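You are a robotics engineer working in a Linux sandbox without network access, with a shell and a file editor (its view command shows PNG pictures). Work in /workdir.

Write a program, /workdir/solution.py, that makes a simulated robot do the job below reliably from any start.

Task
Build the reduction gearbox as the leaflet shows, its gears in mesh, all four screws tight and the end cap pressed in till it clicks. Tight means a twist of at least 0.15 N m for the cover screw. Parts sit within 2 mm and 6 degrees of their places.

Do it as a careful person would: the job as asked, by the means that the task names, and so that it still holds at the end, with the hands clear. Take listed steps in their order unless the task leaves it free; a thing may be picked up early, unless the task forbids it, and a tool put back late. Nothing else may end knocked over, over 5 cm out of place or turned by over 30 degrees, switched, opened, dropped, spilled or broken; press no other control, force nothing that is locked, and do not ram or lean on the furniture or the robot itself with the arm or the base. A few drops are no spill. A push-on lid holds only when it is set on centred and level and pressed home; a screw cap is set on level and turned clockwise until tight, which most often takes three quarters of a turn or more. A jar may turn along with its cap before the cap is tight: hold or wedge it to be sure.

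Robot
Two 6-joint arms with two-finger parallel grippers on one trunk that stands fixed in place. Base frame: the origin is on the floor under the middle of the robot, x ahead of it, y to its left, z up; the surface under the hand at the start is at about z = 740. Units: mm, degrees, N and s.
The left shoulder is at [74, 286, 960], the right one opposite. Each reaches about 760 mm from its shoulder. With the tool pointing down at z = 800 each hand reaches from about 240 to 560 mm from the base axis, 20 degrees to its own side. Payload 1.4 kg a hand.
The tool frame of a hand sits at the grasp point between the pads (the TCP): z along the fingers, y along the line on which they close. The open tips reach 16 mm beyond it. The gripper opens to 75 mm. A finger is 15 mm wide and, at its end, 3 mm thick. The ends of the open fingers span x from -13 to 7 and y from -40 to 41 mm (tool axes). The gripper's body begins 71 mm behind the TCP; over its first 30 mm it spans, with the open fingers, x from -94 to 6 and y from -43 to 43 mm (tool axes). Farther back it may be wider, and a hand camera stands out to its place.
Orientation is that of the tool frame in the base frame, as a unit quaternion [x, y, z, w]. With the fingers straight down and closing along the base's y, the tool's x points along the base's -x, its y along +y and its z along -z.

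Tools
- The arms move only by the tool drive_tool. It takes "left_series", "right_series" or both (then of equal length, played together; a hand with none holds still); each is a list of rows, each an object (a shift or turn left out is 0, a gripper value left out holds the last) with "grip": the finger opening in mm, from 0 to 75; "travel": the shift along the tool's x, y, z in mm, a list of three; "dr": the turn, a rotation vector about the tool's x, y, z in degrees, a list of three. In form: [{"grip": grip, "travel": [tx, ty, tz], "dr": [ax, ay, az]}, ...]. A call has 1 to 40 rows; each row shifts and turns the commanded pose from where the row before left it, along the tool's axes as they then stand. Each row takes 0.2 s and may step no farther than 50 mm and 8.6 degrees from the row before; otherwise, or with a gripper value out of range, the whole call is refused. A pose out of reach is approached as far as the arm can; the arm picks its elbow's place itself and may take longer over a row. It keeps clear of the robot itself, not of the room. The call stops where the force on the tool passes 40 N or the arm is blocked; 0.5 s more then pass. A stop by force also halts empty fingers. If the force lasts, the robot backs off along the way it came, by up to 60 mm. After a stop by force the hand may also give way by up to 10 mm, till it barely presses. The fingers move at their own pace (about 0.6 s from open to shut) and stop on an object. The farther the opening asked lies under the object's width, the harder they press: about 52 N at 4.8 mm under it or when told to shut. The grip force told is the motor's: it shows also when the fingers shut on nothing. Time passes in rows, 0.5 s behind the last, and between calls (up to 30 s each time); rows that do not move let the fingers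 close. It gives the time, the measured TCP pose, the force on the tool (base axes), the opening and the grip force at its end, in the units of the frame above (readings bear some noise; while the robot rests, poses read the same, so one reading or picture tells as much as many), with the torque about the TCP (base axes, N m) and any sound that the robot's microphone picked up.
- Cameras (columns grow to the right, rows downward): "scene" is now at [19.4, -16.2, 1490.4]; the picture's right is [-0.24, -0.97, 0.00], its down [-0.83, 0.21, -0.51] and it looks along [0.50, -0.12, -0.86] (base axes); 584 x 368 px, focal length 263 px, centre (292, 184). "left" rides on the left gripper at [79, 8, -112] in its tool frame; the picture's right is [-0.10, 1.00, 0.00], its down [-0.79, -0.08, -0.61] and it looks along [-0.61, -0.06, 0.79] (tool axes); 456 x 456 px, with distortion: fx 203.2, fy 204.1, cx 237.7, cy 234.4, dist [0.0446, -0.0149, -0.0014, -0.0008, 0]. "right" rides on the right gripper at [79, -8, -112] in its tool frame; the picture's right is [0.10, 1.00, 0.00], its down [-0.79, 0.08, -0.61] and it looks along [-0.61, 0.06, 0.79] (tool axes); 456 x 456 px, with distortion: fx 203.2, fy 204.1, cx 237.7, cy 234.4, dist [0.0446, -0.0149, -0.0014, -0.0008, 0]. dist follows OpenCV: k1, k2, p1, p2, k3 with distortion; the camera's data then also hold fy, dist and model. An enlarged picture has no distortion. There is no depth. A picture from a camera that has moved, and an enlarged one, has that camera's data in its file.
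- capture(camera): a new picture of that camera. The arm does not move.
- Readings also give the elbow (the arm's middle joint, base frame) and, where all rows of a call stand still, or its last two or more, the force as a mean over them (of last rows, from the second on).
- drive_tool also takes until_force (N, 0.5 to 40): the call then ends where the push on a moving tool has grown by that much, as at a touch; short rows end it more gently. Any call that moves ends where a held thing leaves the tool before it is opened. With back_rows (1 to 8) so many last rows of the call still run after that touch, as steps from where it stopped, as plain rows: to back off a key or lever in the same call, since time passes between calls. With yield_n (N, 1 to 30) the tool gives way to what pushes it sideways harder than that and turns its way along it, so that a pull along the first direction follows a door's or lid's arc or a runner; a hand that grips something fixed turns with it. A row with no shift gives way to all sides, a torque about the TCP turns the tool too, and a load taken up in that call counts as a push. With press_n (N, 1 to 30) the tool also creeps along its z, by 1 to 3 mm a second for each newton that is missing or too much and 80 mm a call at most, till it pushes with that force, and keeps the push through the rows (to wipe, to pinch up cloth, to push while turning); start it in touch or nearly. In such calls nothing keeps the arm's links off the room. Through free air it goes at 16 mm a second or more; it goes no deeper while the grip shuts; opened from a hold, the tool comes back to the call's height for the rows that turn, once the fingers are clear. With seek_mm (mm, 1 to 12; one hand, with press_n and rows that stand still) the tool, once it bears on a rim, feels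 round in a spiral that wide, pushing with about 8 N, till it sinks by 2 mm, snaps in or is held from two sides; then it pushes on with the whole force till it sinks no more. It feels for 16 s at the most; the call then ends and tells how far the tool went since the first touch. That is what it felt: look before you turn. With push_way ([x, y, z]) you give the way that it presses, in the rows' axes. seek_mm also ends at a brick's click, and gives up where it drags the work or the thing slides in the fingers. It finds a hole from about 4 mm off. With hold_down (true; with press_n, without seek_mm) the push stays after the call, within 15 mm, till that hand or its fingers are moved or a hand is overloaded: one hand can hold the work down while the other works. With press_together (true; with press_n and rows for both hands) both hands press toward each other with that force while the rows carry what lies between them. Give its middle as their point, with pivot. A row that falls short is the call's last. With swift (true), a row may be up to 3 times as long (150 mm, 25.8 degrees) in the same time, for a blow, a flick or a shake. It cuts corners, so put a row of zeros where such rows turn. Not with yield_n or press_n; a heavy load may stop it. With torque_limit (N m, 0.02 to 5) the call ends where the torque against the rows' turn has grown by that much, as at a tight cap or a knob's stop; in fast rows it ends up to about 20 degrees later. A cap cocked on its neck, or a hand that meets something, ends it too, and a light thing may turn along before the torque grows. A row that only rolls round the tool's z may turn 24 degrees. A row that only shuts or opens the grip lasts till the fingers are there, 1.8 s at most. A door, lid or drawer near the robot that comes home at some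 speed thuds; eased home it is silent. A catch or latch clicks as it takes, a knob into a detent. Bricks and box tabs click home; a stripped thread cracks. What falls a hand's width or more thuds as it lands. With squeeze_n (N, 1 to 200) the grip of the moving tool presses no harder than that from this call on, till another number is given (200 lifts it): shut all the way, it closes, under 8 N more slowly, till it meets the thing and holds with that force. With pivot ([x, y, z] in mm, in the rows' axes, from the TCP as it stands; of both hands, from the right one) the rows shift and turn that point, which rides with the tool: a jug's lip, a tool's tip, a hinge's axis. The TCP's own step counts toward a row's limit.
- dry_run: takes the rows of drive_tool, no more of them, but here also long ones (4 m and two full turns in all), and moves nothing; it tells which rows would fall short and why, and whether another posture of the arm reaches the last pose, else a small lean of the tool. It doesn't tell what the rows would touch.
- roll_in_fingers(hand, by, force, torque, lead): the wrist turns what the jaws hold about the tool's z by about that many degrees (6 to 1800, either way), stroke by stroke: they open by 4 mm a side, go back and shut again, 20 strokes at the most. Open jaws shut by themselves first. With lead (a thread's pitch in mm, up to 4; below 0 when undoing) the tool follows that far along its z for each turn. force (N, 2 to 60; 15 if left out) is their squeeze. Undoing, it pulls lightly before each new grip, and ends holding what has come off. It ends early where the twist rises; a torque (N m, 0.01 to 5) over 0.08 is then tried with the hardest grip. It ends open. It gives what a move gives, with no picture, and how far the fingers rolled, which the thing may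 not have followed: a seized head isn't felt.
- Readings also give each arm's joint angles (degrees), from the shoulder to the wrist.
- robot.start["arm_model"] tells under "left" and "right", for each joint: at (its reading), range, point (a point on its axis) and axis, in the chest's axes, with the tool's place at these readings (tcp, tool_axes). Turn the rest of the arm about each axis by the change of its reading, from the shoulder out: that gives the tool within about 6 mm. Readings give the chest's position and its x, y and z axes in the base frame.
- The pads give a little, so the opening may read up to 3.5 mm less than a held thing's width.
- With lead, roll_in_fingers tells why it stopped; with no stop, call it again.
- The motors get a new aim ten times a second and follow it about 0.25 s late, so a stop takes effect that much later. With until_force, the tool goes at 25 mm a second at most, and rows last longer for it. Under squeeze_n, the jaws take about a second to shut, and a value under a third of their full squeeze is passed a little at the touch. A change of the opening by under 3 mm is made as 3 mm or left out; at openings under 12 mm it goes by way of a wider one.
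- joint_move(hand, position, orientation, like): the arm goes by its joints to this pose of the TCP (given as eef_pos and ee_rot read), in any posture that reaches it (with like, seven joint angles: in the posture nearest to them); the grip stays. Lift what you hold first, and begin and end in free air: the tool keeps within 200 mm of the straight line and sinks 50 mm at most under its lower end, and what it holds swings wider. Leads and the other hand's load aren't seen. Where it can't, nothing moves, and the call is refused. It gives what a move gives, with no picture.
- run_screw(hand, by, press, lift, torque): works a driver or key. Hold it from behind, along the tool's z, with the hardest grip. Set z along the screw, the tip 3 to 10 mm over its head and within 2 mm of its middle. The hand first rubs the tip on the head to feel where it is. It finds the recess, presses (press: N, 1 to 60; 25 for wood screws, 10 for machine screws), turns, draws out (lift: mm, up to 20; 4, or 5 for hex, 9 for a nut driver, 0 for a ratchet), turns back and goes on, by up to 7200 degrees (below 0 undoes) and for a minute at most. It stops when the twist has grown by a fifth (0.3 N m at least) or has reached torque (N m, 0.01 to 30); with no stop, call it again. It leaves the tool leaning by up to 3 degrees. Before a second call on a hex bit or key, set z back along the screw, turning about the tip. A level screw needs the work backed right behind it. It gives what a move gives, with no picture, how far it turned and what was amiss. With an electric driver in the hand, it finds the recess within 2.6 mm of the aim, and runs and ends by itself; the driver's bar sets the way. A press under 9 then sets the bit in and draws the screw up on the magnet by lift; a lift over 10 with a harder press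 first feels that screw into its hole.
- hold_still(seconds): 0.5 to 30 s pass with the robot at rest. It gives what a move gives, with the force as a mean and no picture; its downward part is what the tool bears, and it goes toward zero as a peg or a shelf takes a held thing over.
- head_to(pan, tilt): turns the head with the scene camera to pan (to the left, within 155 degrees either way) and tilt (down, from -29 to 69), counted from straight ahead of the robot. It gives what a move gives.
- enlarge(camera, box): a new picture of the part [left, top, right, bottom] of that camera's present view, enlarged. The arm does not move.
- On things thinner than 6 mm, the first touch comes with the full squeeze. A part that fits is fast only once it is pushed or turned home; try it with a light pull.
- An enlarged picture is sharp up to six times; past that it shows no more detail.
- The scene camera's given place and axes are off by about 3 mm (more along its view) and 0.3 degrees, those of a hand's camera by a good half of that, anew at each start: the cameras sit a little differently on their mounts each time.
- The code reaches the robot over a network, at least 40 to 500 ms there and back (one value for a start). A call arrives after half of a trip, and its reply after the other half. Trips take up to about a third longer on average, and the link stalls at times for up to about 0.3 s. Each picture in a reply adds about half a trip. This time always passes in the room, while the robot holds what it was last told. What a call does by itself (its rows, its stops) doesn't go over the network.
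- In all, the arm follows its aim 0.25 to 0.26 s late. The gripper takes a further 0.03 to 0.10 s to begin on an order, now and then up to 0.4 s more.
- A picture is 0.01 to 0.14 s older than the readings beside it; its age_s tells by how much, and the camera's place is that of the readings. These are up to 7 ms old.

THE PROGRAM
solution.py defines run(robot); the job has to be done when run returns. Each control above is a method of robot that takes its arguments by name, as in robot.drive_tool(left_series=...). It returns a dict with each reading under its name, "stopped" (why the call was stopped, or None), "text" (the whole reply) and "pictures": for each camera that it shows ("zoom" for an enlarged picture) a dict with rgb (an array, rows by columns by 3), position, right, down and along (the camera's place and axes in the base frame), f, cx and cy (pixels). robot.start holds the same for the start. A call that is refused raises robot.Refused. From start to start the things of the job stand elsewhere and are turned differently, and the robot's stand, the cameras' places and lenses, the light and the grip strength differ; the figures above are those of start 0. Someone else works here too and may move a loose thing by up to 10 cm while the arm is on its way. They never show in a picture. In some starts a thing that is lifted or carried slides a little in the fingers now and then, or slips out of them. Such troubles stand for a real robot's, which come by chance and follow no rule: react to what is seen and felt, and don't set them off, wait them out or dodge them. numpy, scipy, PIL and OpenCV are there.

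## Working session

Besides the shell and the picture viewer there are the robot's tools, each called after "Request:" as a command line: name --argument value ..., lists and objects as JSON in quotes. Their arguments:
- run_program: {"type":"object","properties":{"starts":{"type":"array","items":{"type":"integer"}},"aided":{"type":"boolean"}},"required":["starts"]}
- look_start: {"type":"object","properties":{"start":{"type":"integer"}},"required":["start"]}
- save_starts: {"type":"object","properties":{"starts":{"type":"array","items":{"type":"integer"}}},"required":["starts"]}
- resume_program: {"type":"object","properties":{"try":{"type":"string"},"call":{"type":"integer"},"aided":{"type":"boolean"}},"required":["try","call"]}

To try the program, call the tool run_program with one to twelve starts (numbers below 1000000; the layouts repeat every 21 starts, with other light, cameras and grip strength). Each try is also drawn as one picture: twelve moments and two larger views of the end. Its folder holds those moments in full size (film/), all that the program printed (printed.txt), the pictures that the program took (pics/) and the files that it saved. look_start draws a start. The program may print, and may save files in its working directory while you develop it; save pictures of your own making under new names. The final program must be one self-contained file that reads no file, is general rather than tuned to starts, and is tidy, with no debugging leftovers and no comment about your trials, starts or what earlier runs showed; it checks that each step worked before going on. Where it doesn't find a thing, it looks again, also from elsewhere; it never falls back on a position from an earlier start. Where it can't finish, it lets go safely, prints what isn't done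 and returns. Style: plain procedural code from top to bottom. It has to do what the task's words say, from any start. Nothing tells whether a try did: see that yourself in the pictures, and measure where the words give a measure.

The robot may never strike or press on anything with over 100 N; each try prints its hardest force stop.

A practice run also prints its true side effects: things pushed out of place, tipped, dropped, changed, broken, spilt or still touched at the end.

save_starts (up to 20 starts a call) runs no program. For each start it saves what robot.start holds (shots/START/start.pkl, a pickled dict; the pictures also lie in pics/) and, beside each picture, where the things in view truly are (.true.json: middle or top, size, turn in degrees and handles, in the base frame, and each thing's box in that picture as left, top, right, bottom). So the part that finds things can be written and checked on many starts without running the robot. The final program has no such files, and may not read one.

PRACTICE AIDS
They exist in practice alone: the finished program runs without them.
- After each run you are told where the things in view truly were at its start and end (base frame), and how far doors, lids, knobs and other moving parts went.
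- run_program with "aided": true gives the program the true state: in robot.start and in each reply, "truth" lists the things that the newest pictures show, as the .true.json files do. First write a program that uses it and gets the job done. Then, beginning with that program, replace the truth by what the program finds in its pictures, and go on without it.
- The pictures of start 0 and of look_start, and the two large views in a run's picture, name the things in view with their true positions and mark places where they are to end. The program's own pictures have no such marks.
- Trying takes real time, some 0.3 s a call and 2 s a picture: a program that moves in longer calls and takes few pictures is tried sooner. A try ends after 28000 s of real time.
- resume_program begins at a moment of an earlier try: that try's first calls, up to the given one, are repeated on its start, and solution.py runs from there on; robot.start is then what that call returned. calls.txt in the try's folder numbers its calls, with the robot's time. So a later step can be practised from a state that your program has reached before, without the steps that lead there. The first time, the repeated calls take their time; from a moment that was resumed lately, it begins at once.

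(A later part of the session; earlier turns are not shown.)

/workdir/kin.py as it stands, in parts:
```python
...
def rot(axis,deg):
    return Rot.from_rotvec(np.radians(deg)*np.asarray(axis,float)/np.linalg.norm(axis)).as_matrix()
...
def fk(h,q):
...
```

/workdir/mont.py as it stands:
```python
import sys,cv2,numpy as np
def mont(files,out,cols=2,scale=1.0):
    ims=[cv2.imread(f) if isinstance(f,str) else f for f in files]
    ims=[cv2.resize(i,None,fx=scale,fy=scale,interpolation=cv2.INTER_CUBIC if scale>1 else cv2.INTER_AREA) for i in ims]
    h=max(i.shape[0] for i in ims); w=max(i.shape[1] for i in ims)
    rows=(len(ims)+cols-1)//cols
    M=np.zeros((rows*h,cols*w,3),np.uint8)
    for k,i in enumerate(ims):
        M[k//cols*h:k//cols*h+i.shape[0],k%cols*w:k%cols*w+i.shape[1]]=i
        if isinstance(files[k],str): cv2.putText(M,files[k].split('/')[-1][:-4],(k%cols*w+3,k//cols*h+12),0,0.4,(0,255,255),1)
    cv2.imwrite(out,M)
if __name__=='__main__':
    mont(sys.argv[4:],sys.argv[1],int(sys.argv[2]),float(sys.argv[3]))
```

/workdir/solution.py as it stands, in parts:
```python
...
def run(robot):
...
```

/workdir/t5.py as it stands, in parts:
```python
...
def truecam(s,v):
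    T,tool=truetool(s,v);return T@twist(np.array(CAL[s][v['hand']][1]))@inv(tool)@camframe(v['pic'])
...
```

```bash
mkdir -p /workdir/src; cd /workdir/src; cat > 1_base.py <<'E'
"""Builds the reduction gearbox of the leaflet.

The head camera maps the bench. The hand cameras fit outline models of the parts, first to
calibrate the arms and then to guide every grasp and every insertion. Lengths are in mm, angles
in degrees, and a pose is a 4 x 4 matrix in the base frame.
"""
import cv2
import numpy as np
from numpy.linalg import inv, norm
from scipy.optimize import least_squares
from scipy.spatial.transform import Rotation

X, Y, Z = np.eye(3)
BENCH = 740.0
SIDE = {"left": 1, "right": -1}
LIMITS = np.array([[-148, 173], [-88, 118], [2, 175], [-88, 88], [2, 178], [-118, 118]], float)

state = {}   # the robot, its last readings and all that has been measured in this run


# ---------------------------------------------------------------- poses

def frame(place=(0, 0, 0), axes=np.eye(3)):
    place, axes = np.asarray(place, float), np.asarray(axes, float)
    pose = np.zeros(np.broadcast_shapes(place.shape[:-1], axes.shape[:-2]) + (4, 4))
    pose[..., :3, :3], pose[..., :3, 3], pose[..., 3, 3] = axes, place, 1
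    return pose


def turn(axis, degrees):
    """The pose (or poses) that turns about a unit axis."""
    vectors = np.radians(degrees)[..., None] * axis
    axes = Rotation.from_rotvec(vectors.reshape(-1, 3)).as_matrix()
    return frame(axes=axes.reshape(vectors.shape[:-1] + (3, 3)))


def twist(six):
    return frame(six[:3], Rotation.from_rotvec(six[3:], degrees=True).as_matrix())


def untwist(pose):
    return np.r_[pose[:3, 3], Rotation.from_matrix(pose[:3, :3]).as_rotvec(degrees=True)]


def apply(pose, points):
    return np.asarray(points, float) @ pose[:3, :3].T + pose[:3, 3]


def raised(pose, height):
    return frame(np.asarray(height, float)[..., None] * Z) @ pose


def heading(vector):
    return np.degrees(np.arctan2(vector[..., 1], vector[..., 0]))


def lean(pose):
    return np.degrees(np.arccos(np.clip(pose[..., 2, 2], -1, 1)))


def standing(x, y, yaw=0.0):
    return frame([x, y, BENCH]) @ turn(Z, yaw)


def pointing(azimuth, tilt):
    """Tool axes with a level closing line; the fingers lean from straight down toward the azimuth."""
    return turn(Z, azimuth) @ turn(Y, 180 - np.asarray(tilt, float))


# ---------------------------------------------------------------- kinematics

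def arm_base(hand):
    return np.array([60, 300 * SIDE[hand], 960.0])


def forward(hand, joints):
    s, q = SIDE[hand], np.moveaxis(np.asarray(joints, float), -1, 0)
    return (frame(arm_base(hand)) @ turn(Z, -s * q[0]) @ frame([20, 0, 0]) @ turn(Y, q[1])
            @ frame([0, 0, 264]) @ turn(Y, q[2]) @ frame([-60, 0, 245]) @ turn(Y, q[3])
            @ frame([0, 0, 73.9]) @ turn(X, s * (90 - q[4])) @ turn(Z, -s * q[5]) @ frame([44.2, 0, 166.3]))


def inverse(hand, pose):
    """Joint angles for tool poses, and the room left to the nearest limit of reach or angle."""
    s, axes = SIDE[hand], pose[..., :3, :3]
    wrist = pose[..., :3, 3] - axes @ [44.2, 0, 166.3] - arm_base(hand)
    swing = heading(wrist)
    local = turn(Z, -swing)[..., :3, :3] @ axes
    side = np.arcsin(np.clip(-local[..., 1, 2], -1, 1))
    pitch = np.arctan2(local[..., 0, 2], local[..., 2, 2]) % (2 * np.pi)
    roll = np.arctan2(local[..., 1, 0], local[..., 1, 1])
    out = np.hypot(wrist[..., 0], wrist[..., 1]) - 20 - 73.9 * np.sin(pitch)
    up = wrist[..., 2] - 73.9 * np.cos(pitch)
    span, forearm = np.hypot(out, up), np.hypot(60, 245)
    bend = np.arccos(np.clip((span ** 2 - 264 ** 2 - forearm ** 2) / (2 * 264 * forearm), -1, 1))
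    shoulder = np.arctan2(out, up) - np.arctan2(forearm * np.sin(bend), 264 + forearm * np.cos(bend))
    elbow = bend + np.arctan2(60, 245)
    joints = np.degrees(np.stack([-s * np.radians(swing), shoulder, elbow, pitch - shoulder - elbow,
                                  np.pi / 2 - s * side, -s * roll], -1))
    angle_room = np.minimum(joints - LIMITS[:, 0], LIMITS[:, 1] - joints).min(-1)
    return joints, np.minimum(2 * angle_room, 264 + forearm - span)


def room(hand, pose):
    """How far tool poses are from the arm's limits, given the offsets of its joint readings."""
    joints, left = inverse(hand, pose)
    joints = joints - state["offsets"][hand]
    return np.minimum(left, 2 * np.minimum(joints - LIMITS[:, 0], LIMITS[:, 1] - joints).min(-1))


# ---------------------------------------------------------------- readings and plain moves

def call(control, **arguments):
    reply = getattr(state["robot"], control)(**arguments)
    state["read"].update(reply)
    return reply


def read_pose(hand):
    read = state["read"]
    return frame(read[hand + "_eef_pos"], Rotation.from_quat(read[hand + "_ee_rot"]).as_matrix())


def opening(hand):
    return state["read"][hand + "_opening"]


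def shifted_joints(hand, pose, offsets):
    joints = inverse(hand, pose)[0]
    return forward(hand, joints + offsets) @ inv(forward(hand, joints)) @ pose


def tool(hand):
    """Where the tool truly is."""
    return shifted_joints(hand, read_pose(hand), state["offsets"][hand])


def drive(hand, poses, grip=None, step=40.0, rest=0, **options):
    """Takes the tool through the poses on straight lines, and then rests for some rows."""
    rows, here = [], read_pose(hand)
    for pose in poses:
        goal = shifted_joints(hand, pose, -state["offsets"][hand])
        shift, spin = goal[:3, 3] - here[:3, 3], untwist(inv(here) @ goal)[3:]
        count = int(max(norm(shift) / step, norm(spin) / 8)) + 1
        for _ in range(count):
            row = np.r_[shift @ here[:3, :3], spin] / count
            rows.append({"travel": row[:3].tolist(), "dr": row[3:].tolist()})
            here = here @ twist(row)
    rows += [{} for _ in range(rest)]
    if grip is not None:
        rows[0]["grip"] = float(np.clip(grip, 0, 75))
    for first in range(0, len(rows), 40):
        reply = call("drive_tool", **{hand + "_series": rows[first:first + 40]}, **options)
        if reply["stopped"]:
            break
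    return reply


def set_grip(hand, width, **options):
    return drive(hand, [], grip=width, rest=1, **options)
E
cat > 2_shapes.py <<'E'


# ---------------------------------------------------------------- shapes of the parts
# A block is (x, y, half length, half width, corner radius, bottom, top). A rim is the outline of a
# block at one height, with +1 where its inside is the brighter side, -1 the darker, 0 either.

FLANGE, POCKET_FLOOR = 49.0, 6.6
POCKETS = (-45, 0, 45)
SCREW_HOLES = [(x, y) for x in (-80, 80) for y in (-35, 35)]
DOWELS = [(30, 42.5), (-30, -42.5)]


def disc(radius, bottom, top, x=0, y=0):
    return x, y, radius, radius, radius, bottom, top


def ring(radius, height, polarity=0, x=0, y=0):
    return x, y, radius, radius, radius, height, polarity


def outline(x, y, half_x, half_y, radius, height, step):
    """Points and counter-clockwise tangents round a rectangle with round corners."""
    points, normals = [], []
    for k, signs in enumerate(((1, 1), (-1, 1), (-1, -1), (1, -1))):
        corner = np.multiply(signs, [half_x - radius, half_y - radius])
        count = max(4, int(1.57 * radius / step))
        angles = (k + (np.arange(count) + 0.5) / count) * np.pi / 2
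        normals.append(np.c_[np.cos(angles), np.sin(angles)])
        points.append(corner + radius * normals[-1])
        out = np.array([np.cos((k + 1) * np.pi / 2), np.sin((k + 1) * np.pi / 2)])
        along = np.arange(step / 2, 2 * abs(corner[k % 2]), step)
        normals.append(np.tile(out, (len(along), 1)))
        points.append(corner + radius * out + np.outer(along, [-out[1], out[0]]))
    points, normals = np.vstack(points) + [x, y], np.vstack(normals)
    level = np.zeros(len(points))
    return np.c_[points, level + height], np.c_[-normals[:, 1], normals[:, 0], level]


def shape(blocks, rims, rods=(), hollows=(), step=1.0, dark=False):
    """An outline model. Rods show their two sides; of a dark thing only the silhouette counts."""
    lines = [outline(*rim[:6], step) for rim in rims]
    return {"blocks": blocks, "hollows": hollows, "rods": rods, "dark": dark,
            "points": np.vstack([points for points, _ in lines]),
            "tangents": np.vstack([tangents for _, tangents in lines]),
            "polarity": np.concatenate([[rim[6]] * len(line[0]) for rim, line in zip(rims, lines)])}


def shaft_shape(length, gears):
    """A shaft with gears, each given as (root radius, bottom, top) from the lowest up."""
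    root, _, top = gears[-1]
    blocks = [disc(4.5, 0, length), disc(5.82, 1.4, length - 1.4), disc(8.55, 8, 45.5)]
    blocks += [disc(*gear) for gear in gears] + [disc(r + 4.4, low + 1.5, high - 2) for r, low, high in gears]
    rims = [ring(4.5, length), ring(5.82, length - 1.4), ring(8.55, 45.5), ring(root, top)]
    return shape(blocks, rims, [(5.82, 48.5, length - 2), (8.55, top + 1, 45), (8.55, 8.5, gears[0][1])])


SHAPES = {
    "housing": shape(
        [(0, 0, 94, 48, 13, 0, FLANGE)] + [disc(2.95, 0, 56.7, *at) for at in DOWELS],
        [(0, 0, 94, 48, 13.2, FLANGE, 1), (0, 0, 82, 37, 34.4, FLANGE, -1)]
        + [ring(3.3, FLANGE, -1, *at) for at in SCREW_HOLES],
        hollows=[(0, 0, 82, 37, 34.4, 13.5, 60)] + [disc(14.1, POCKET_FLOOR, 20, x) for x in POCKETS], step=2.0),
    "cover": shape(
        [(0, 0, 93.7, 47.8, 12.7, 0, 6.75), (0, 0, 92.7, 46.8, 12, 0, 7.9), (0, 0, 66, 21, 21, 0, 16.4),
         (0, 0, 64.6, 19.6, 19.6, 0, 18)],
        [(0, 0, 93.75, 47.8, 12.7, 6.75, 0), (0, 0, 66, 21, 21, 16.4, 0)]
        + [ring(4.11, 7.9, -1, *at) for at in SCREW_HOLES] + [ring(2.97, 7.9, -1, *at) for at in DOWELS]
        + [ring(14.12, 16.8, -1, x) for x in POCKETS],
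        hollows=[disc(14.12, 6, 30, x) for x in POCKETS] + [disc(15.2, 16.8, 30, x) for x in POCKETS]
        + [disc(9.2, -5, 30, x) for x in POCKETS] + [disc(4.1, -5, 30, *at) for at in SCREW_HOLES], step=1.5),
    "bearing": shape([disc(14, 1, 6.9), disc(13, 0, 8)], [ring(8.42, 8), ring(12.23, 8)], step=0.7),
    "cap": shape([disc(14, 0, 4), disc(17, 3.9, 10.8), disc(15.8, 4, 12)],
                 [ring(17, 10.8), ring(17, 3.9), ring(15.8, 12)], [(17, 4, 10.8)], dark=True),
    "screw": shape([disc(3.0, 0, 16), disc(3.8, 0.9, 16), disc(6.5, 16, 23.5), disc(6.0, 16, 24)],
                   [ring(3.0, 0), ring(3.8, 0.9), ring(6.5, 16), ring(6.5, 23.5), ring(6.0, 24)],
                   [(3.8, 1, 16), (6.5, 16, 23.5)], step=0.7, dark=True),
    "output": shaft_shape(80, [(26.5, 8.5, 21.1)]),
    "cluster": shaft_shape(55.5, [(13.05, 8.5, 21.1), (26.5, 24, 36.7)]),
    "pinion": shaft_shape(80, [(13.05, 24, 37)]),
}

# One finger's outline as the hand camera sees it, with y counted from the finger's inner face.
FINGER_EDGE = np.array([[6.28, 14.79, -30.04], [5.89, 7.59, -12.08], [5.66, 2.7, 16.15],
                        [4.99, 0.1, 15.39], [-6.12, -0.11, 14.41], [-28.46, 0.47, -11.46]])
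# Its cross sections: z, x of the back, x of the front, thickness.
FINGER_CUTS = np.array([[-58, -94, 7, 25], [-43, -70, 7, 20], [-30, -49, 7, 15], [-12, -30, 6.5, 7.6],
                        [1, -19, 6.5, 5.4], [16, -6, 6, 2.7]])


def block_distance(points, block):
    x, y, half_x, half_y, radius, bottom, top = block
    u, v = abs(points[..., 0] - x) - half_x + radius, abs(points[..., 1] - y) - half_y + radius
    flat = np.hypot(np.maximum(u, 0), np.maximum(v, 0)) + np.minimum(np.maximum(u, v), 0) - radius
    return np.maximum(flat, np.maximum(bottom - points[..., 2], points[..., 2] - top))


def distance(model, points):
    """Signed distance of points, given in the model's own frame, from its body."""
    gap = np.min([block_distance(points, block) for block in model["blocks"]], 0)
    for hollow in model["hollows"]:
        gap = np.maximum(gap, -block_distance(points, hollow))
    return gap


def block_points(block, step):
    return np.vstack([outline(*block[:5], height, step)[0] for height in block[5:]])


def finger_points(width, side):
    """Points on the edges of one finger, in the tool frame."""
    z = np.r_[-58:-10:8, -10:16:4, 16]
    back, front, thick = (np.interp(z, FINGER_CUTS[:, 0], FINGER_CUTS[:, k]) for k in (1, 2, 3))
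    return np.vstack([np.c_[x, side * (width / 2 + y), z]
                      for x in (back, (back + front) / 2, front) for y in (0 * z, thick)])


def gripper_points(hand, width):
    """Points on the fingers, the gripper's body and the hand camera, in the tool frame."""
    body = [(-44, 0, 51, 44, 5, -100, -58), disc(32, -170, -100, -44), (85, 8 * SIDE[hand], 15, 15, 2, -132, -102),
            (35, 0, 45, 8, 2, -126, -112)]
    return np.vstack([finger_points(width, 1), finger_points(width, -1)] + [block_points(b, 14) for b in body])
E
cat > 3_vision.py <<'E'


# ---------------------------------------------------------------- fitting outlines to pictures

def pixels(view, points):
    """Where points of the base frame lie in a view."""
    local = apply(inv(view["pose"]), points)
    return local[..., :2] / np.maximum(local[..., 2:], 1) * view["f"] + view["centre"]


def on_level(view, pixel, height):
    """The points at a height that lie behind pixels."""
    flat = (np.asarray(pixel, float) - view["centre"]) / view["f"]
    rays = np.concatenate([flat, np.ones_like(flat[..., :1])], -1) @ view["pose"][:3, :3].T
    eye = view["pose"][:3, 3]
    return eye + rays * (height - eye[2]) / np.minimum(rays[..., 2:], -1e-3)


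def sample(image, at):
    flat = at.reshape(len(at), -1, 2).astype("f4")
    values = cv2.remap(image, flat[..., 0], flat[..., 1], cv2.INTER_LINEAR, borderMode=cv2.BORDER_REPLICATE)
    return values.reshape(at.shape[:-1] + image.shape[2:])


def as_view(picture):
    axes = np.column_stack([picture["right"], picture["down"], picture["along"]])
    rgb = cv2.GaussianBlur(np.asarray(picture["rgb"], "f4"), (0, 0), 0.7)
    return {"rgb": rgb, "f": picture["f"], "centre": np.array([picture["cx"], picture["cy"]]) - 0.5,
            "pose": frame(picture["position"], Rotation.from_matrix(axes).as_matrix()),
            "free": np.ones(rgb.shape[:2], "f4")}


def hide(view, points):
    """Marks what lies behind the hull of these points as hidden in a view."""
    hull = cv2.convexHull(np.clip(pixels(view, points), -9000, 9000).astype("i4"))
    cv2.fillConvexPoly(view["free"], hull, 0)
    cv2.polylines(view["free"], [hull], True, 0, 7)


def hide_thing(view, kind, pose):
    for block in SHAPES[kind]["blocks"]:
        hide(view, apply(pose, block_points(block, 4)))


def zoom(camera, whole, points):
    """An enlarged picture round the points; whole is the camera's full view as it stands."""
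    size = np.array(whole["rgb"].shape[1::-1], float)
    at = pixels(whole, points)
    half = size / 2 * np.clip((np.ptp(at, axis=0) / size).max(), 1 / 6, 1)
    middle = np.clip((at.min(0) + at.max(0)) / 2, half, size - half)
    box = np.r_[middle - half, middle + half].tolist()
    return as_view(call("enlarge", camera=camera, box=box)["pictures"]["zoom"])


def hand_view(hand, points):
    """What the hand camera sees round the points, with the camera where it truly is."""
    pose = tool(hand)
    camera = pose @ state["mount"][hand]
    view = dict(zoom(hand, dict(state["lens"][hand], pose=camera), points), pose=camera)
    for side in (1, -1):
        finger = finger_points(opening(hand), side)
        for part in (finger[:, 2] >= -11, finger[:, 2] <= -9):
            hide(view, apply(pose, finger[part]))
    hide(view, apply(pose, block_points((-44, 0, 51, 60, 5, -75, -56), 20)))
    return view


def surround(kind, pose, margin):
    """Points that enclose a thing with a margin."""
    points = apply(pose, SHAPES[kind]["points"][::3])
    return np.vstack([points + margin * way for way in (X, -X, Y, -Y)])


def visible_edges(view, model, pose):
    """The model's edge points that the camera can see, their pixels, normals there and polarities."""
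    eye = apply(inv(pose), view["pose"][:3, 3])
    points, tangents, polarity = [model["points"]], [model["tangents"]], [model["polarity"]]
    for radius, bottom, top in model.get("rods", ()):
        z = np.arange(bottom + 0.5, top, 1.0)
        for side in (1, -1):
            angle = np.arctan2(eye[1], eye[0]) + side * np.arccos(min(radius / norm(eye[:2]), 1))
            points.append(np.c_[0 * z + radius * np.cos(angle), 0 * z + radius * np.sin(angle), z])
            tangents.append(np.tile(side * Z, (len(z), 1)))
            polarity.append(0 * z)
    points, tangents, polarity = np.vstack(points), np.vstack(tangents), np.concatenate(polarity)
    at = pixels(view, apply(pose, points))
    along = pixels(view, apply(pose, points + 0.1 * tangents)) - at
    normals = along[:, ::-1] * [-1, 1] / (norm(along, axis=1)[:, None] + 1e-12)
    keep = np.ones(len(points), bool)
    if "blocks" in model:
        steps = np.r_[0.8, 1.6, 2.6, 4:30:2, 30:90:4]
        rays = (eye - points) / norm(eye - points, axis=1)[:, None]
        steps = np.r_[steps, -steps] if model["dark"] else steps
        keep = distance(model, points[:, None] + steps[:, None] * rays[:, None]).min(1) > -0.05
        if model["dark"]:
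            aside = 0.6 * np.c_[normals, 0 * polarity] @ (inv(pose) @ view["pose"])[:3, :3].T
            depth = distance(model, (points + aside)[:, None] + steps[:, None] * rays[:, None]).min(1)
            polarity = np.where(depth > 0, -1, 1)
    return points[keep], at[keep], normals[keep], polarity[keep]


def in_sight(view, at):
    inside = ((at > 3) & (at < np.array(view["rgb"].shape[1::-1]) - 4)).all(1)
    return inside & (sample(view["free"], at[:, None])[:, 0] > 0.5)


def nearest_edges(view, at, normals, polarity, reach):
    """Along each normal: the offset of the likeliest edge in the picture, and a weight for it."""
    offsets = np.arange(-reach - 1.5, reach + 1.6, 0.5)
    line = at[:, None] + offsets[:, None] * normals[:, None]
    profile = sum(sample(view["rgb"], line + k * normals[:, None, ::-1] * [-1, 1]) for k in (-1, 0, 1)) / 3
    slope, offsets = profile[:, 2:] - profile[:, :-2], offsets[1:-1]
    strength = norm(slope, axis=2) * (slope.sum(2) * polarity[:, None] <= 0)
    peaks = (strength[:, 1:-1] >= strength[:, :-2]) & (strength[:, 1:-1] > strength[:, 2:])
    score = peaks * np.sqrt(strength[:, 1:-1]) * np.exp(-(offsets[1:-1] / reach) ** 2)
    rows, best = np.arange(len(at)), score.argmax(1) + 1
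    before, peak, after = (strength[rows, best + k] for k in (-1, 0, 1))
    contrast = peak / (profile[rows, best + 1].mean(1) + 30) * (score.max(1) > 0)
    between = 0.25 * (before - after) / np.minimum(before - 2 * peak + after, -1e-6)
    return offsets[best] + np.clip(between, -0.5, 0.5), np.clip((contrast - 0.035) / 0.12, 0, 1)


def fit(view, model, pose, spread, reaches=(8, 5, 3, 2.5)):
    """Refines a pose so that the model's edges meet the picture's, within a spread of six numbers
    along and about the model's axes. Gives the pose and the share of edge points that match."""
    start, stiffness = pose, np.diag(1 / np.square(spread))
    for reach in reaches:
        points, at, normals, polarity = visible_edges(view, model, pose)
        seen = in_sight(view, at)
        if seen.sum() < max(12, 0.25 * len(seen)):
            return start, 0.0
        points, at, normals, polarity = points[seen], at[seen], normals[seen], polarity[seen]
        offsets, trust = nearest_edges(view, at, normals, polarity, reach)
        goals = at + offsets[:, None] * normals
        for _ in range(4):
            relative = inv(view["pose"]) @ pose
            local = apply(relative, points)
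            errors = ((goals - pixels(view, apply(pose, points))) * normals).sum(1)
            slope = np.c_[normals, -(normals * local[:, :2]).sum(1) / local[:, 2]] * view["f"] / local[:, 2:]
            slope = slope @ relative[:3, :3]
            slope = np.c_[slope, np.radians(np.cross(points, slope))]
            weighted = slope.T * trust / (1 + (4 * errors / reach) ** 2) ** 2
            pull = weighted @ errors + stiffness @ untwist(inv(pose) @ start)
            pose = pose @ twist(np.linalg.solve(weighted @ slope + stiffness, pull))
    return pose, float(np.mean((abs(errors) < 1.2) & (trust > 0.1)))


def search(view, model, poses, span):
    """Slides each pose across the picture by up to span mm. Gives the best places, best first."""
    if "slopes" not in view:
        small = cv2.GaussianBlur(cv2.pyrDown(np.log(view["rgb"] + 30)), (0, 0), 0.8)
        shown = cv2.erode(cv2.resize(view["free"], small.shape[1::-1]), np.ones((3, 3)))
        dx, dy = (cv2.Sobel(small, -1, k, 1 - k) / 8 * shown[..., None] for k in (1, 0))
        maps = []
        for angle in np.arange(16) * np.pi / 8:
            across, along = dx * np.cos(angle) + dy * np.sin(angle), dx * np.sin(angle) - dy * np.cos(angle)
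            maps.append([np.clip(edge - 0.7 * abs(along).sum(2), 0, 0.2) for edge in (abs(across).sum(2), -across.sum(2))])
        view["slopes"] = np.array(maps)
    found = []
    for pose in poses:
        _, at, normals, polarity = visible_edges(view, model, pose)
        middle = apply(pose, model["points"].mean(0))
        depth = apply(inv(view["pose"]), middle)[2]
        far = int(span * view["f"] / depth / 2) + 1
        bins = np.round(heading(normals * np.where(polarity < 0, -1, 1)[:, None]) / 22.5).astype(int) % 16
        votes, (rows, columns) = np.zeros((2 * far + 1, 2 * far + 1), "f4"), view["slopes"].shape[2:]
        chosen = slice(None, None, len(at) // 300 + 1)
        for (u, v), way, sign in zip(np.round(at[chosen] / 2).astype(int) - far, bins[chosen], polarity[chosen]):
            left, top, right, bottom = max(u, 0), max(v, 0), min(u + 2 * far + 1, columns), min(v + 2 * far + 1, rows)
            if left < right and top < bottom:
                votes[top - v:bottom - v, left - u:right - u] += view["slopes"][way, int(sign != 0), top:bottom, left:right]
        shift = 2 * (np.array(np.unravel_index(votes.argmax(), votes.shape))[::-1] - far)
        moved = on_level(view, pixels(view, middle) + shift, middle[2]) - middle
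        found.append((votes.max() / max(len(bins[chosen]), 1), frame(moved) @ pose))
    return [pose for _, pose in sorted(found, key=lambda item: -item[0])]


def match(view, kind, poses, span, spread, tries=3):
    """The best fit of a kind of thing near any of these poses, and its quality."""
    model = SHAPES[kind]
    return max((fit(view, model, pose, spread) for pose in search(view, model, poses, span)[:tries]),
               key=lambda result: result[1])
E
cat > ../dev.py <<'E'
"Development helpers: loads the program's parts without its run()."
import glob,pickle,sys,time
for _f in sorted(glob.glob('/workdir/src/[0-8]*.py')): exec(compile(open(_f).read(),_f,'exec'))
from mont import mont
np.set_printoptions(suppress=True,precision=2,linewidth=170)
def draw(view,items,k=1,gamma=.7):
    im=(255*(np.clip(view['rgb'][:,:,::-1],0,255)/255)**gamma).astype('u1')
    im=cv2.resize(im,None,fx=k,fy=k,interpolation=cv2.INTER_CUBIC)
    for kind,pose in items:
        _,at,n,pol=visible_edges(view,SHAPES[kind] if isinstance(kind,str) else kind,pose)
        for u,s in zip((at+.5)*k-.5,in_sight(view,at)):
            if abs(u).max()<5000: cv2.circle(im,tuple((u*16).astype(int)),9,(0,255,255) if s else (255,0,255),-1,cv2.LINE_AA,4)
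    return im
E
cd ..; cat > t13.py <<'E'
from dev import *
import kin,t5
q=np.random.uniform(LIMITS[:,0]*.5+20,LIMITS[:,1]*.6,(200,6))
for h in SIDE:
    T=forward(h,q);j,r=inverse(h,T);print(abs(T[0,:3,3]-kin.fk(h,q[0])[0]).max(),np.median(abs(j-q).max(1)),np.mean(abs(j-q).max(1)<1e-3))
print(abs(pointing(30.,20)[:3,:3]-kin.rot(Z,30)@kin.rot(Y,-20)@np.diag([-1,1,-1])).max())
out=[]
D={s:pickle.load(open('runs/009_start%d/parts.pkl'%s,'rb')) for s in (44,23)}
for n in ('bearing','cap','pinion','output','cluster','rack','screw','cover'):
    qs=[];t=time.time()
    for s in D:
        for i,v in enumerate(D[s][n]):
            view=dict(as_view(v['pic']),pose=t5.truecam(s,v));kind=n
            if n=='rack': kind='screw';P=[raised(standing(400,-228),4)]
            elif n=='screw': P=[standing(330,-384,a)@frame([-11,0,3.3])@turn(Y,78.) for a in np.arange(0,360,15.)]
            elif n=='cover': P=[standing(719,-311,-176.)]
            else: P=[standing(*t5.POS[n])]
            T,q=match(view,kind,P,12,(5,5,3,.5,.5,.01) if n not in('cover','screw') else (5,5,5,2,2,2) if n=='cover' else (2,5,5,8,.5,.01))
            qs.append(round(q,2))
            if n in('screw','rack'): print(n,apply(T,[0,0,20]),heading(T[:3,2]).round(1),lean(T).round(1))
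            if s==44 and i<4 and n in('rack','screw','cap'): out.append(draw(view,[(kind,T)]))
    print(n,qs,round((time.time()-t)/len(qs),2))
mont(out,'v/a.png',4,.9)
E
python t13.py
```

```text
0.0 4.263256414560601e-14 0.99
0.0 4.263256414560601e-14 0.99
2.220446049250313e-16
bearing [0.84, 0.81, 0.93, 0.94, 0.64, 0.93, 0.89, 0.91, 0.98, 0.67] 0.14
cap [0.78, 0.91, 0.88, 0.98, 0.99, 0.75, 0.9, 0.89, 0.98, 1.0] 0.15
pinion [0.69, 0.9, 0.83, 0.72, 0.74, 0.56, 0.96, 0.88, 0.85, 0.87] 0.14
output [0.81, 0.84, 0.85, 0.79, 0.72, 0.88, 0.94, 0.87, 0.83, 0.82] 0.14
cluster [0.7, 0.83, 0.88, 0.86, 0.73, 0.86, 0.86, 0.88] 0.14
rack [ 398.48 -226.73  763.63] 23.4 0.2
rack [ 400.09 -227.65  765.53] -143.9 0.0
rack [ 399.67 -226.91  765.49] 99.8 0.1
rack [ 399.88 -226.43  765.57] -40.1 0.1
rack [ 401.02 -227.81  765.47] -46.5 0.0
rack [ 398.8  -226.76  763.48] 31.2 0.2
rack [ 400.34 -227.    765.13] 178.8 0.1
rack [ 399.96 -225.78  765.34] 114.9 0.1
rack [ 400.61 -224.94  765.93] -47.5 0.1
rack [ 401.2  -226.9   765.47] -19.6 0.0
rack [0.67, 0.67, 0.67, 0.72, 0.71, 0.68, 0.67, 0.69, 0.73, 0.7] 0.15
screw [ 334.39 -376.37  748.05] 64.7 78.1
screw [ 334.95 -376.    748.14] 65.4 78.1
screw [ 335.29 -376.13  748.58] 64.0 78.2
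screw [ 335.23 -376.24  748.45] 64.8 78.1
screw [ 335.33 -375.72  748.2 ] 65.8 78.2
screw [ 335.15 -376.28  747.51] 65.6 78.0
screw [ 335.88 -375.74  748.35] 64.2 78.2
screw [ 335.53 -375.59  748.2 ] 64.9 78.2
screw [0.69, 0.63, 0.55, 0.82, 0.81, 0.72, 0.55, 0.79] 0.46
cover [0.81, 0.94, 0.74, 0.83, 0.86, 0.94, 0.76, 0.9] 0.21
```

View /workdir/v/a.png

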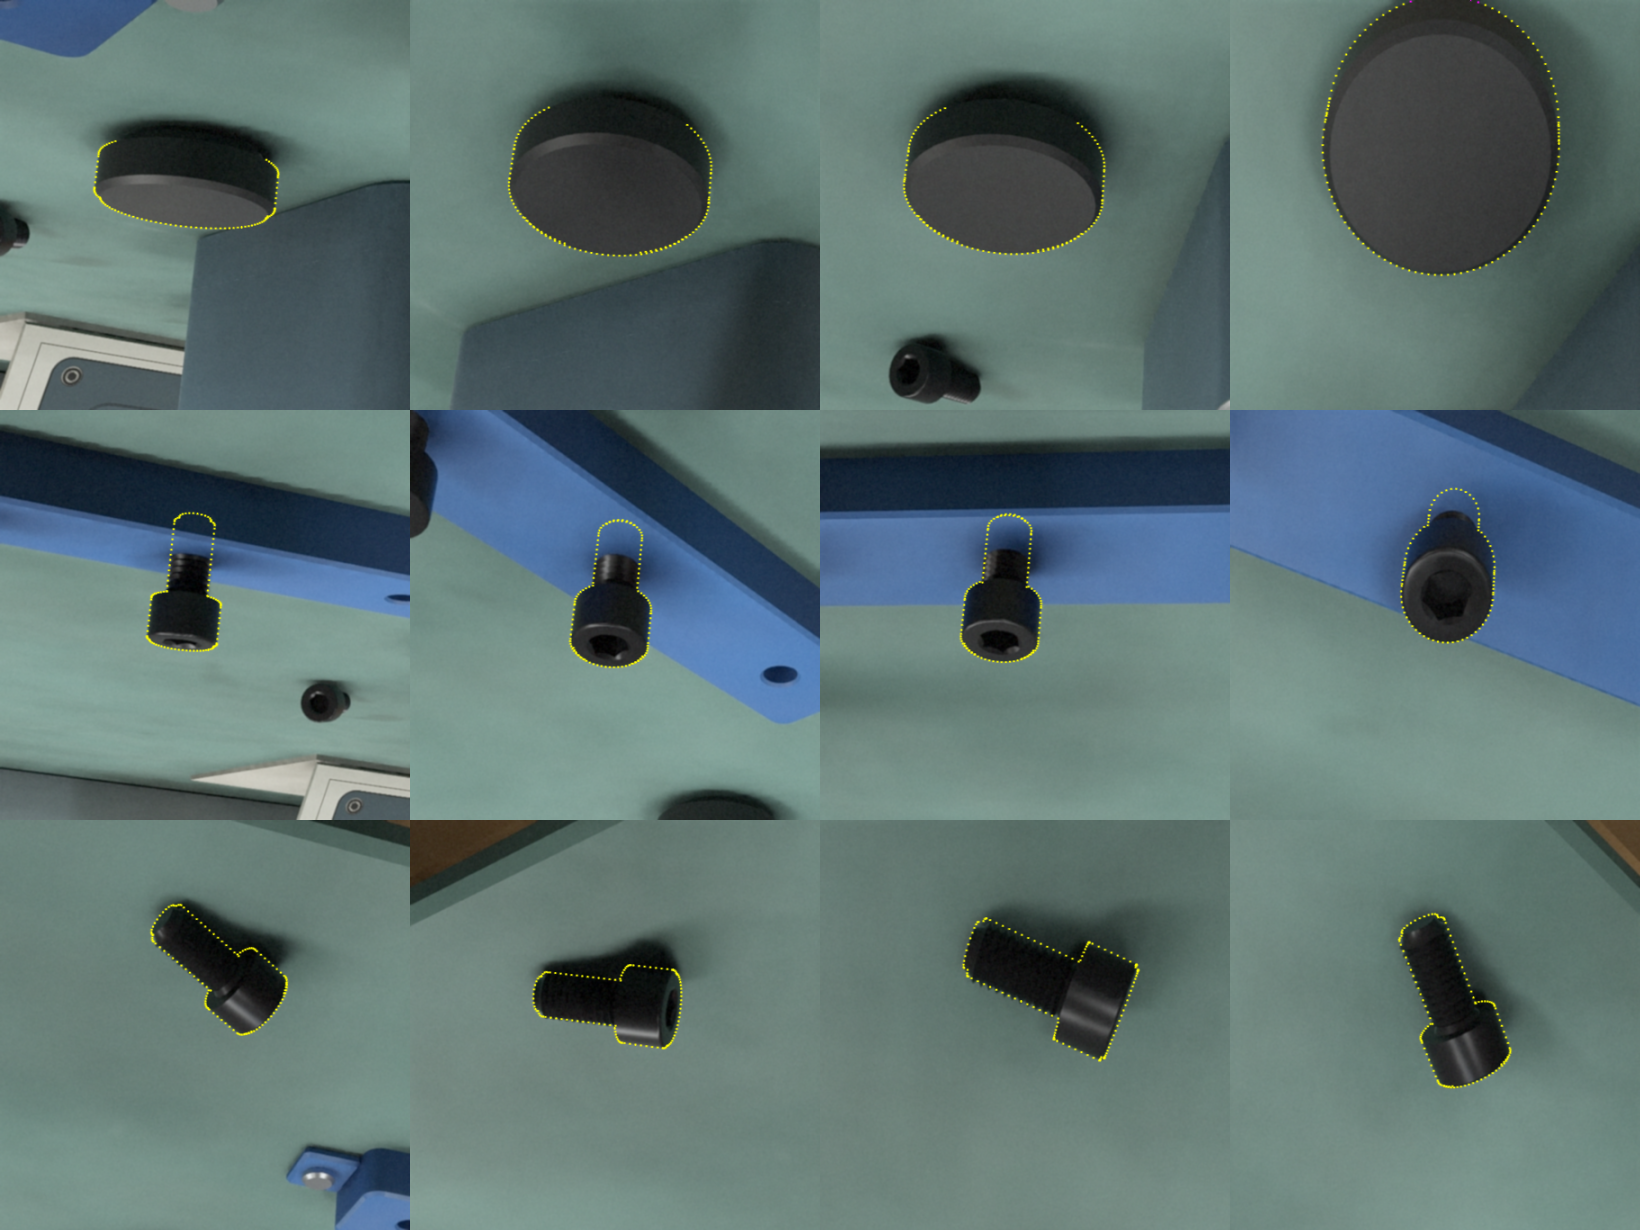

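```bash
cd /workdir; cat > t14.py <<'E'
from dev import *
def load(s):
    d=pickle.load(open(glob.glob('runs/00[67]_start%d/survey.pkl'%(s+21))[0],'rb'));return d
def mosaic(views):
    g=np.stack(np.meshgrid(np.arange(900,200,-1.),np.arange(700,-700,-1.),[BENCH],indexing='ij'),-1)[:,:,0]
    out=np.zeros(g.shape,'f4');best=np.zeros(g.shape[:2])
    for v in views:
        at=pixels(v,g);m=np.minimum(at,np.array(v['rgb'].shape[1::-1])-1-at).min(-1);k=m>best
        out[k]=sample(v['rgb'],at)[k];best[k]=m[k]
    return out
if __name__=='__main__':
    ims=[]
    for s in map(int,sys.argv[1:]):
        d=load(s);ims.append(mosaic([as_view(t) for t in d['tiles']])[:,:,::-1].astype('u1'))
    mont(ims,'v/a.png',2,.68)
E
python t14.py 0 5 8 11 14 17
```

```text
(no output)
```

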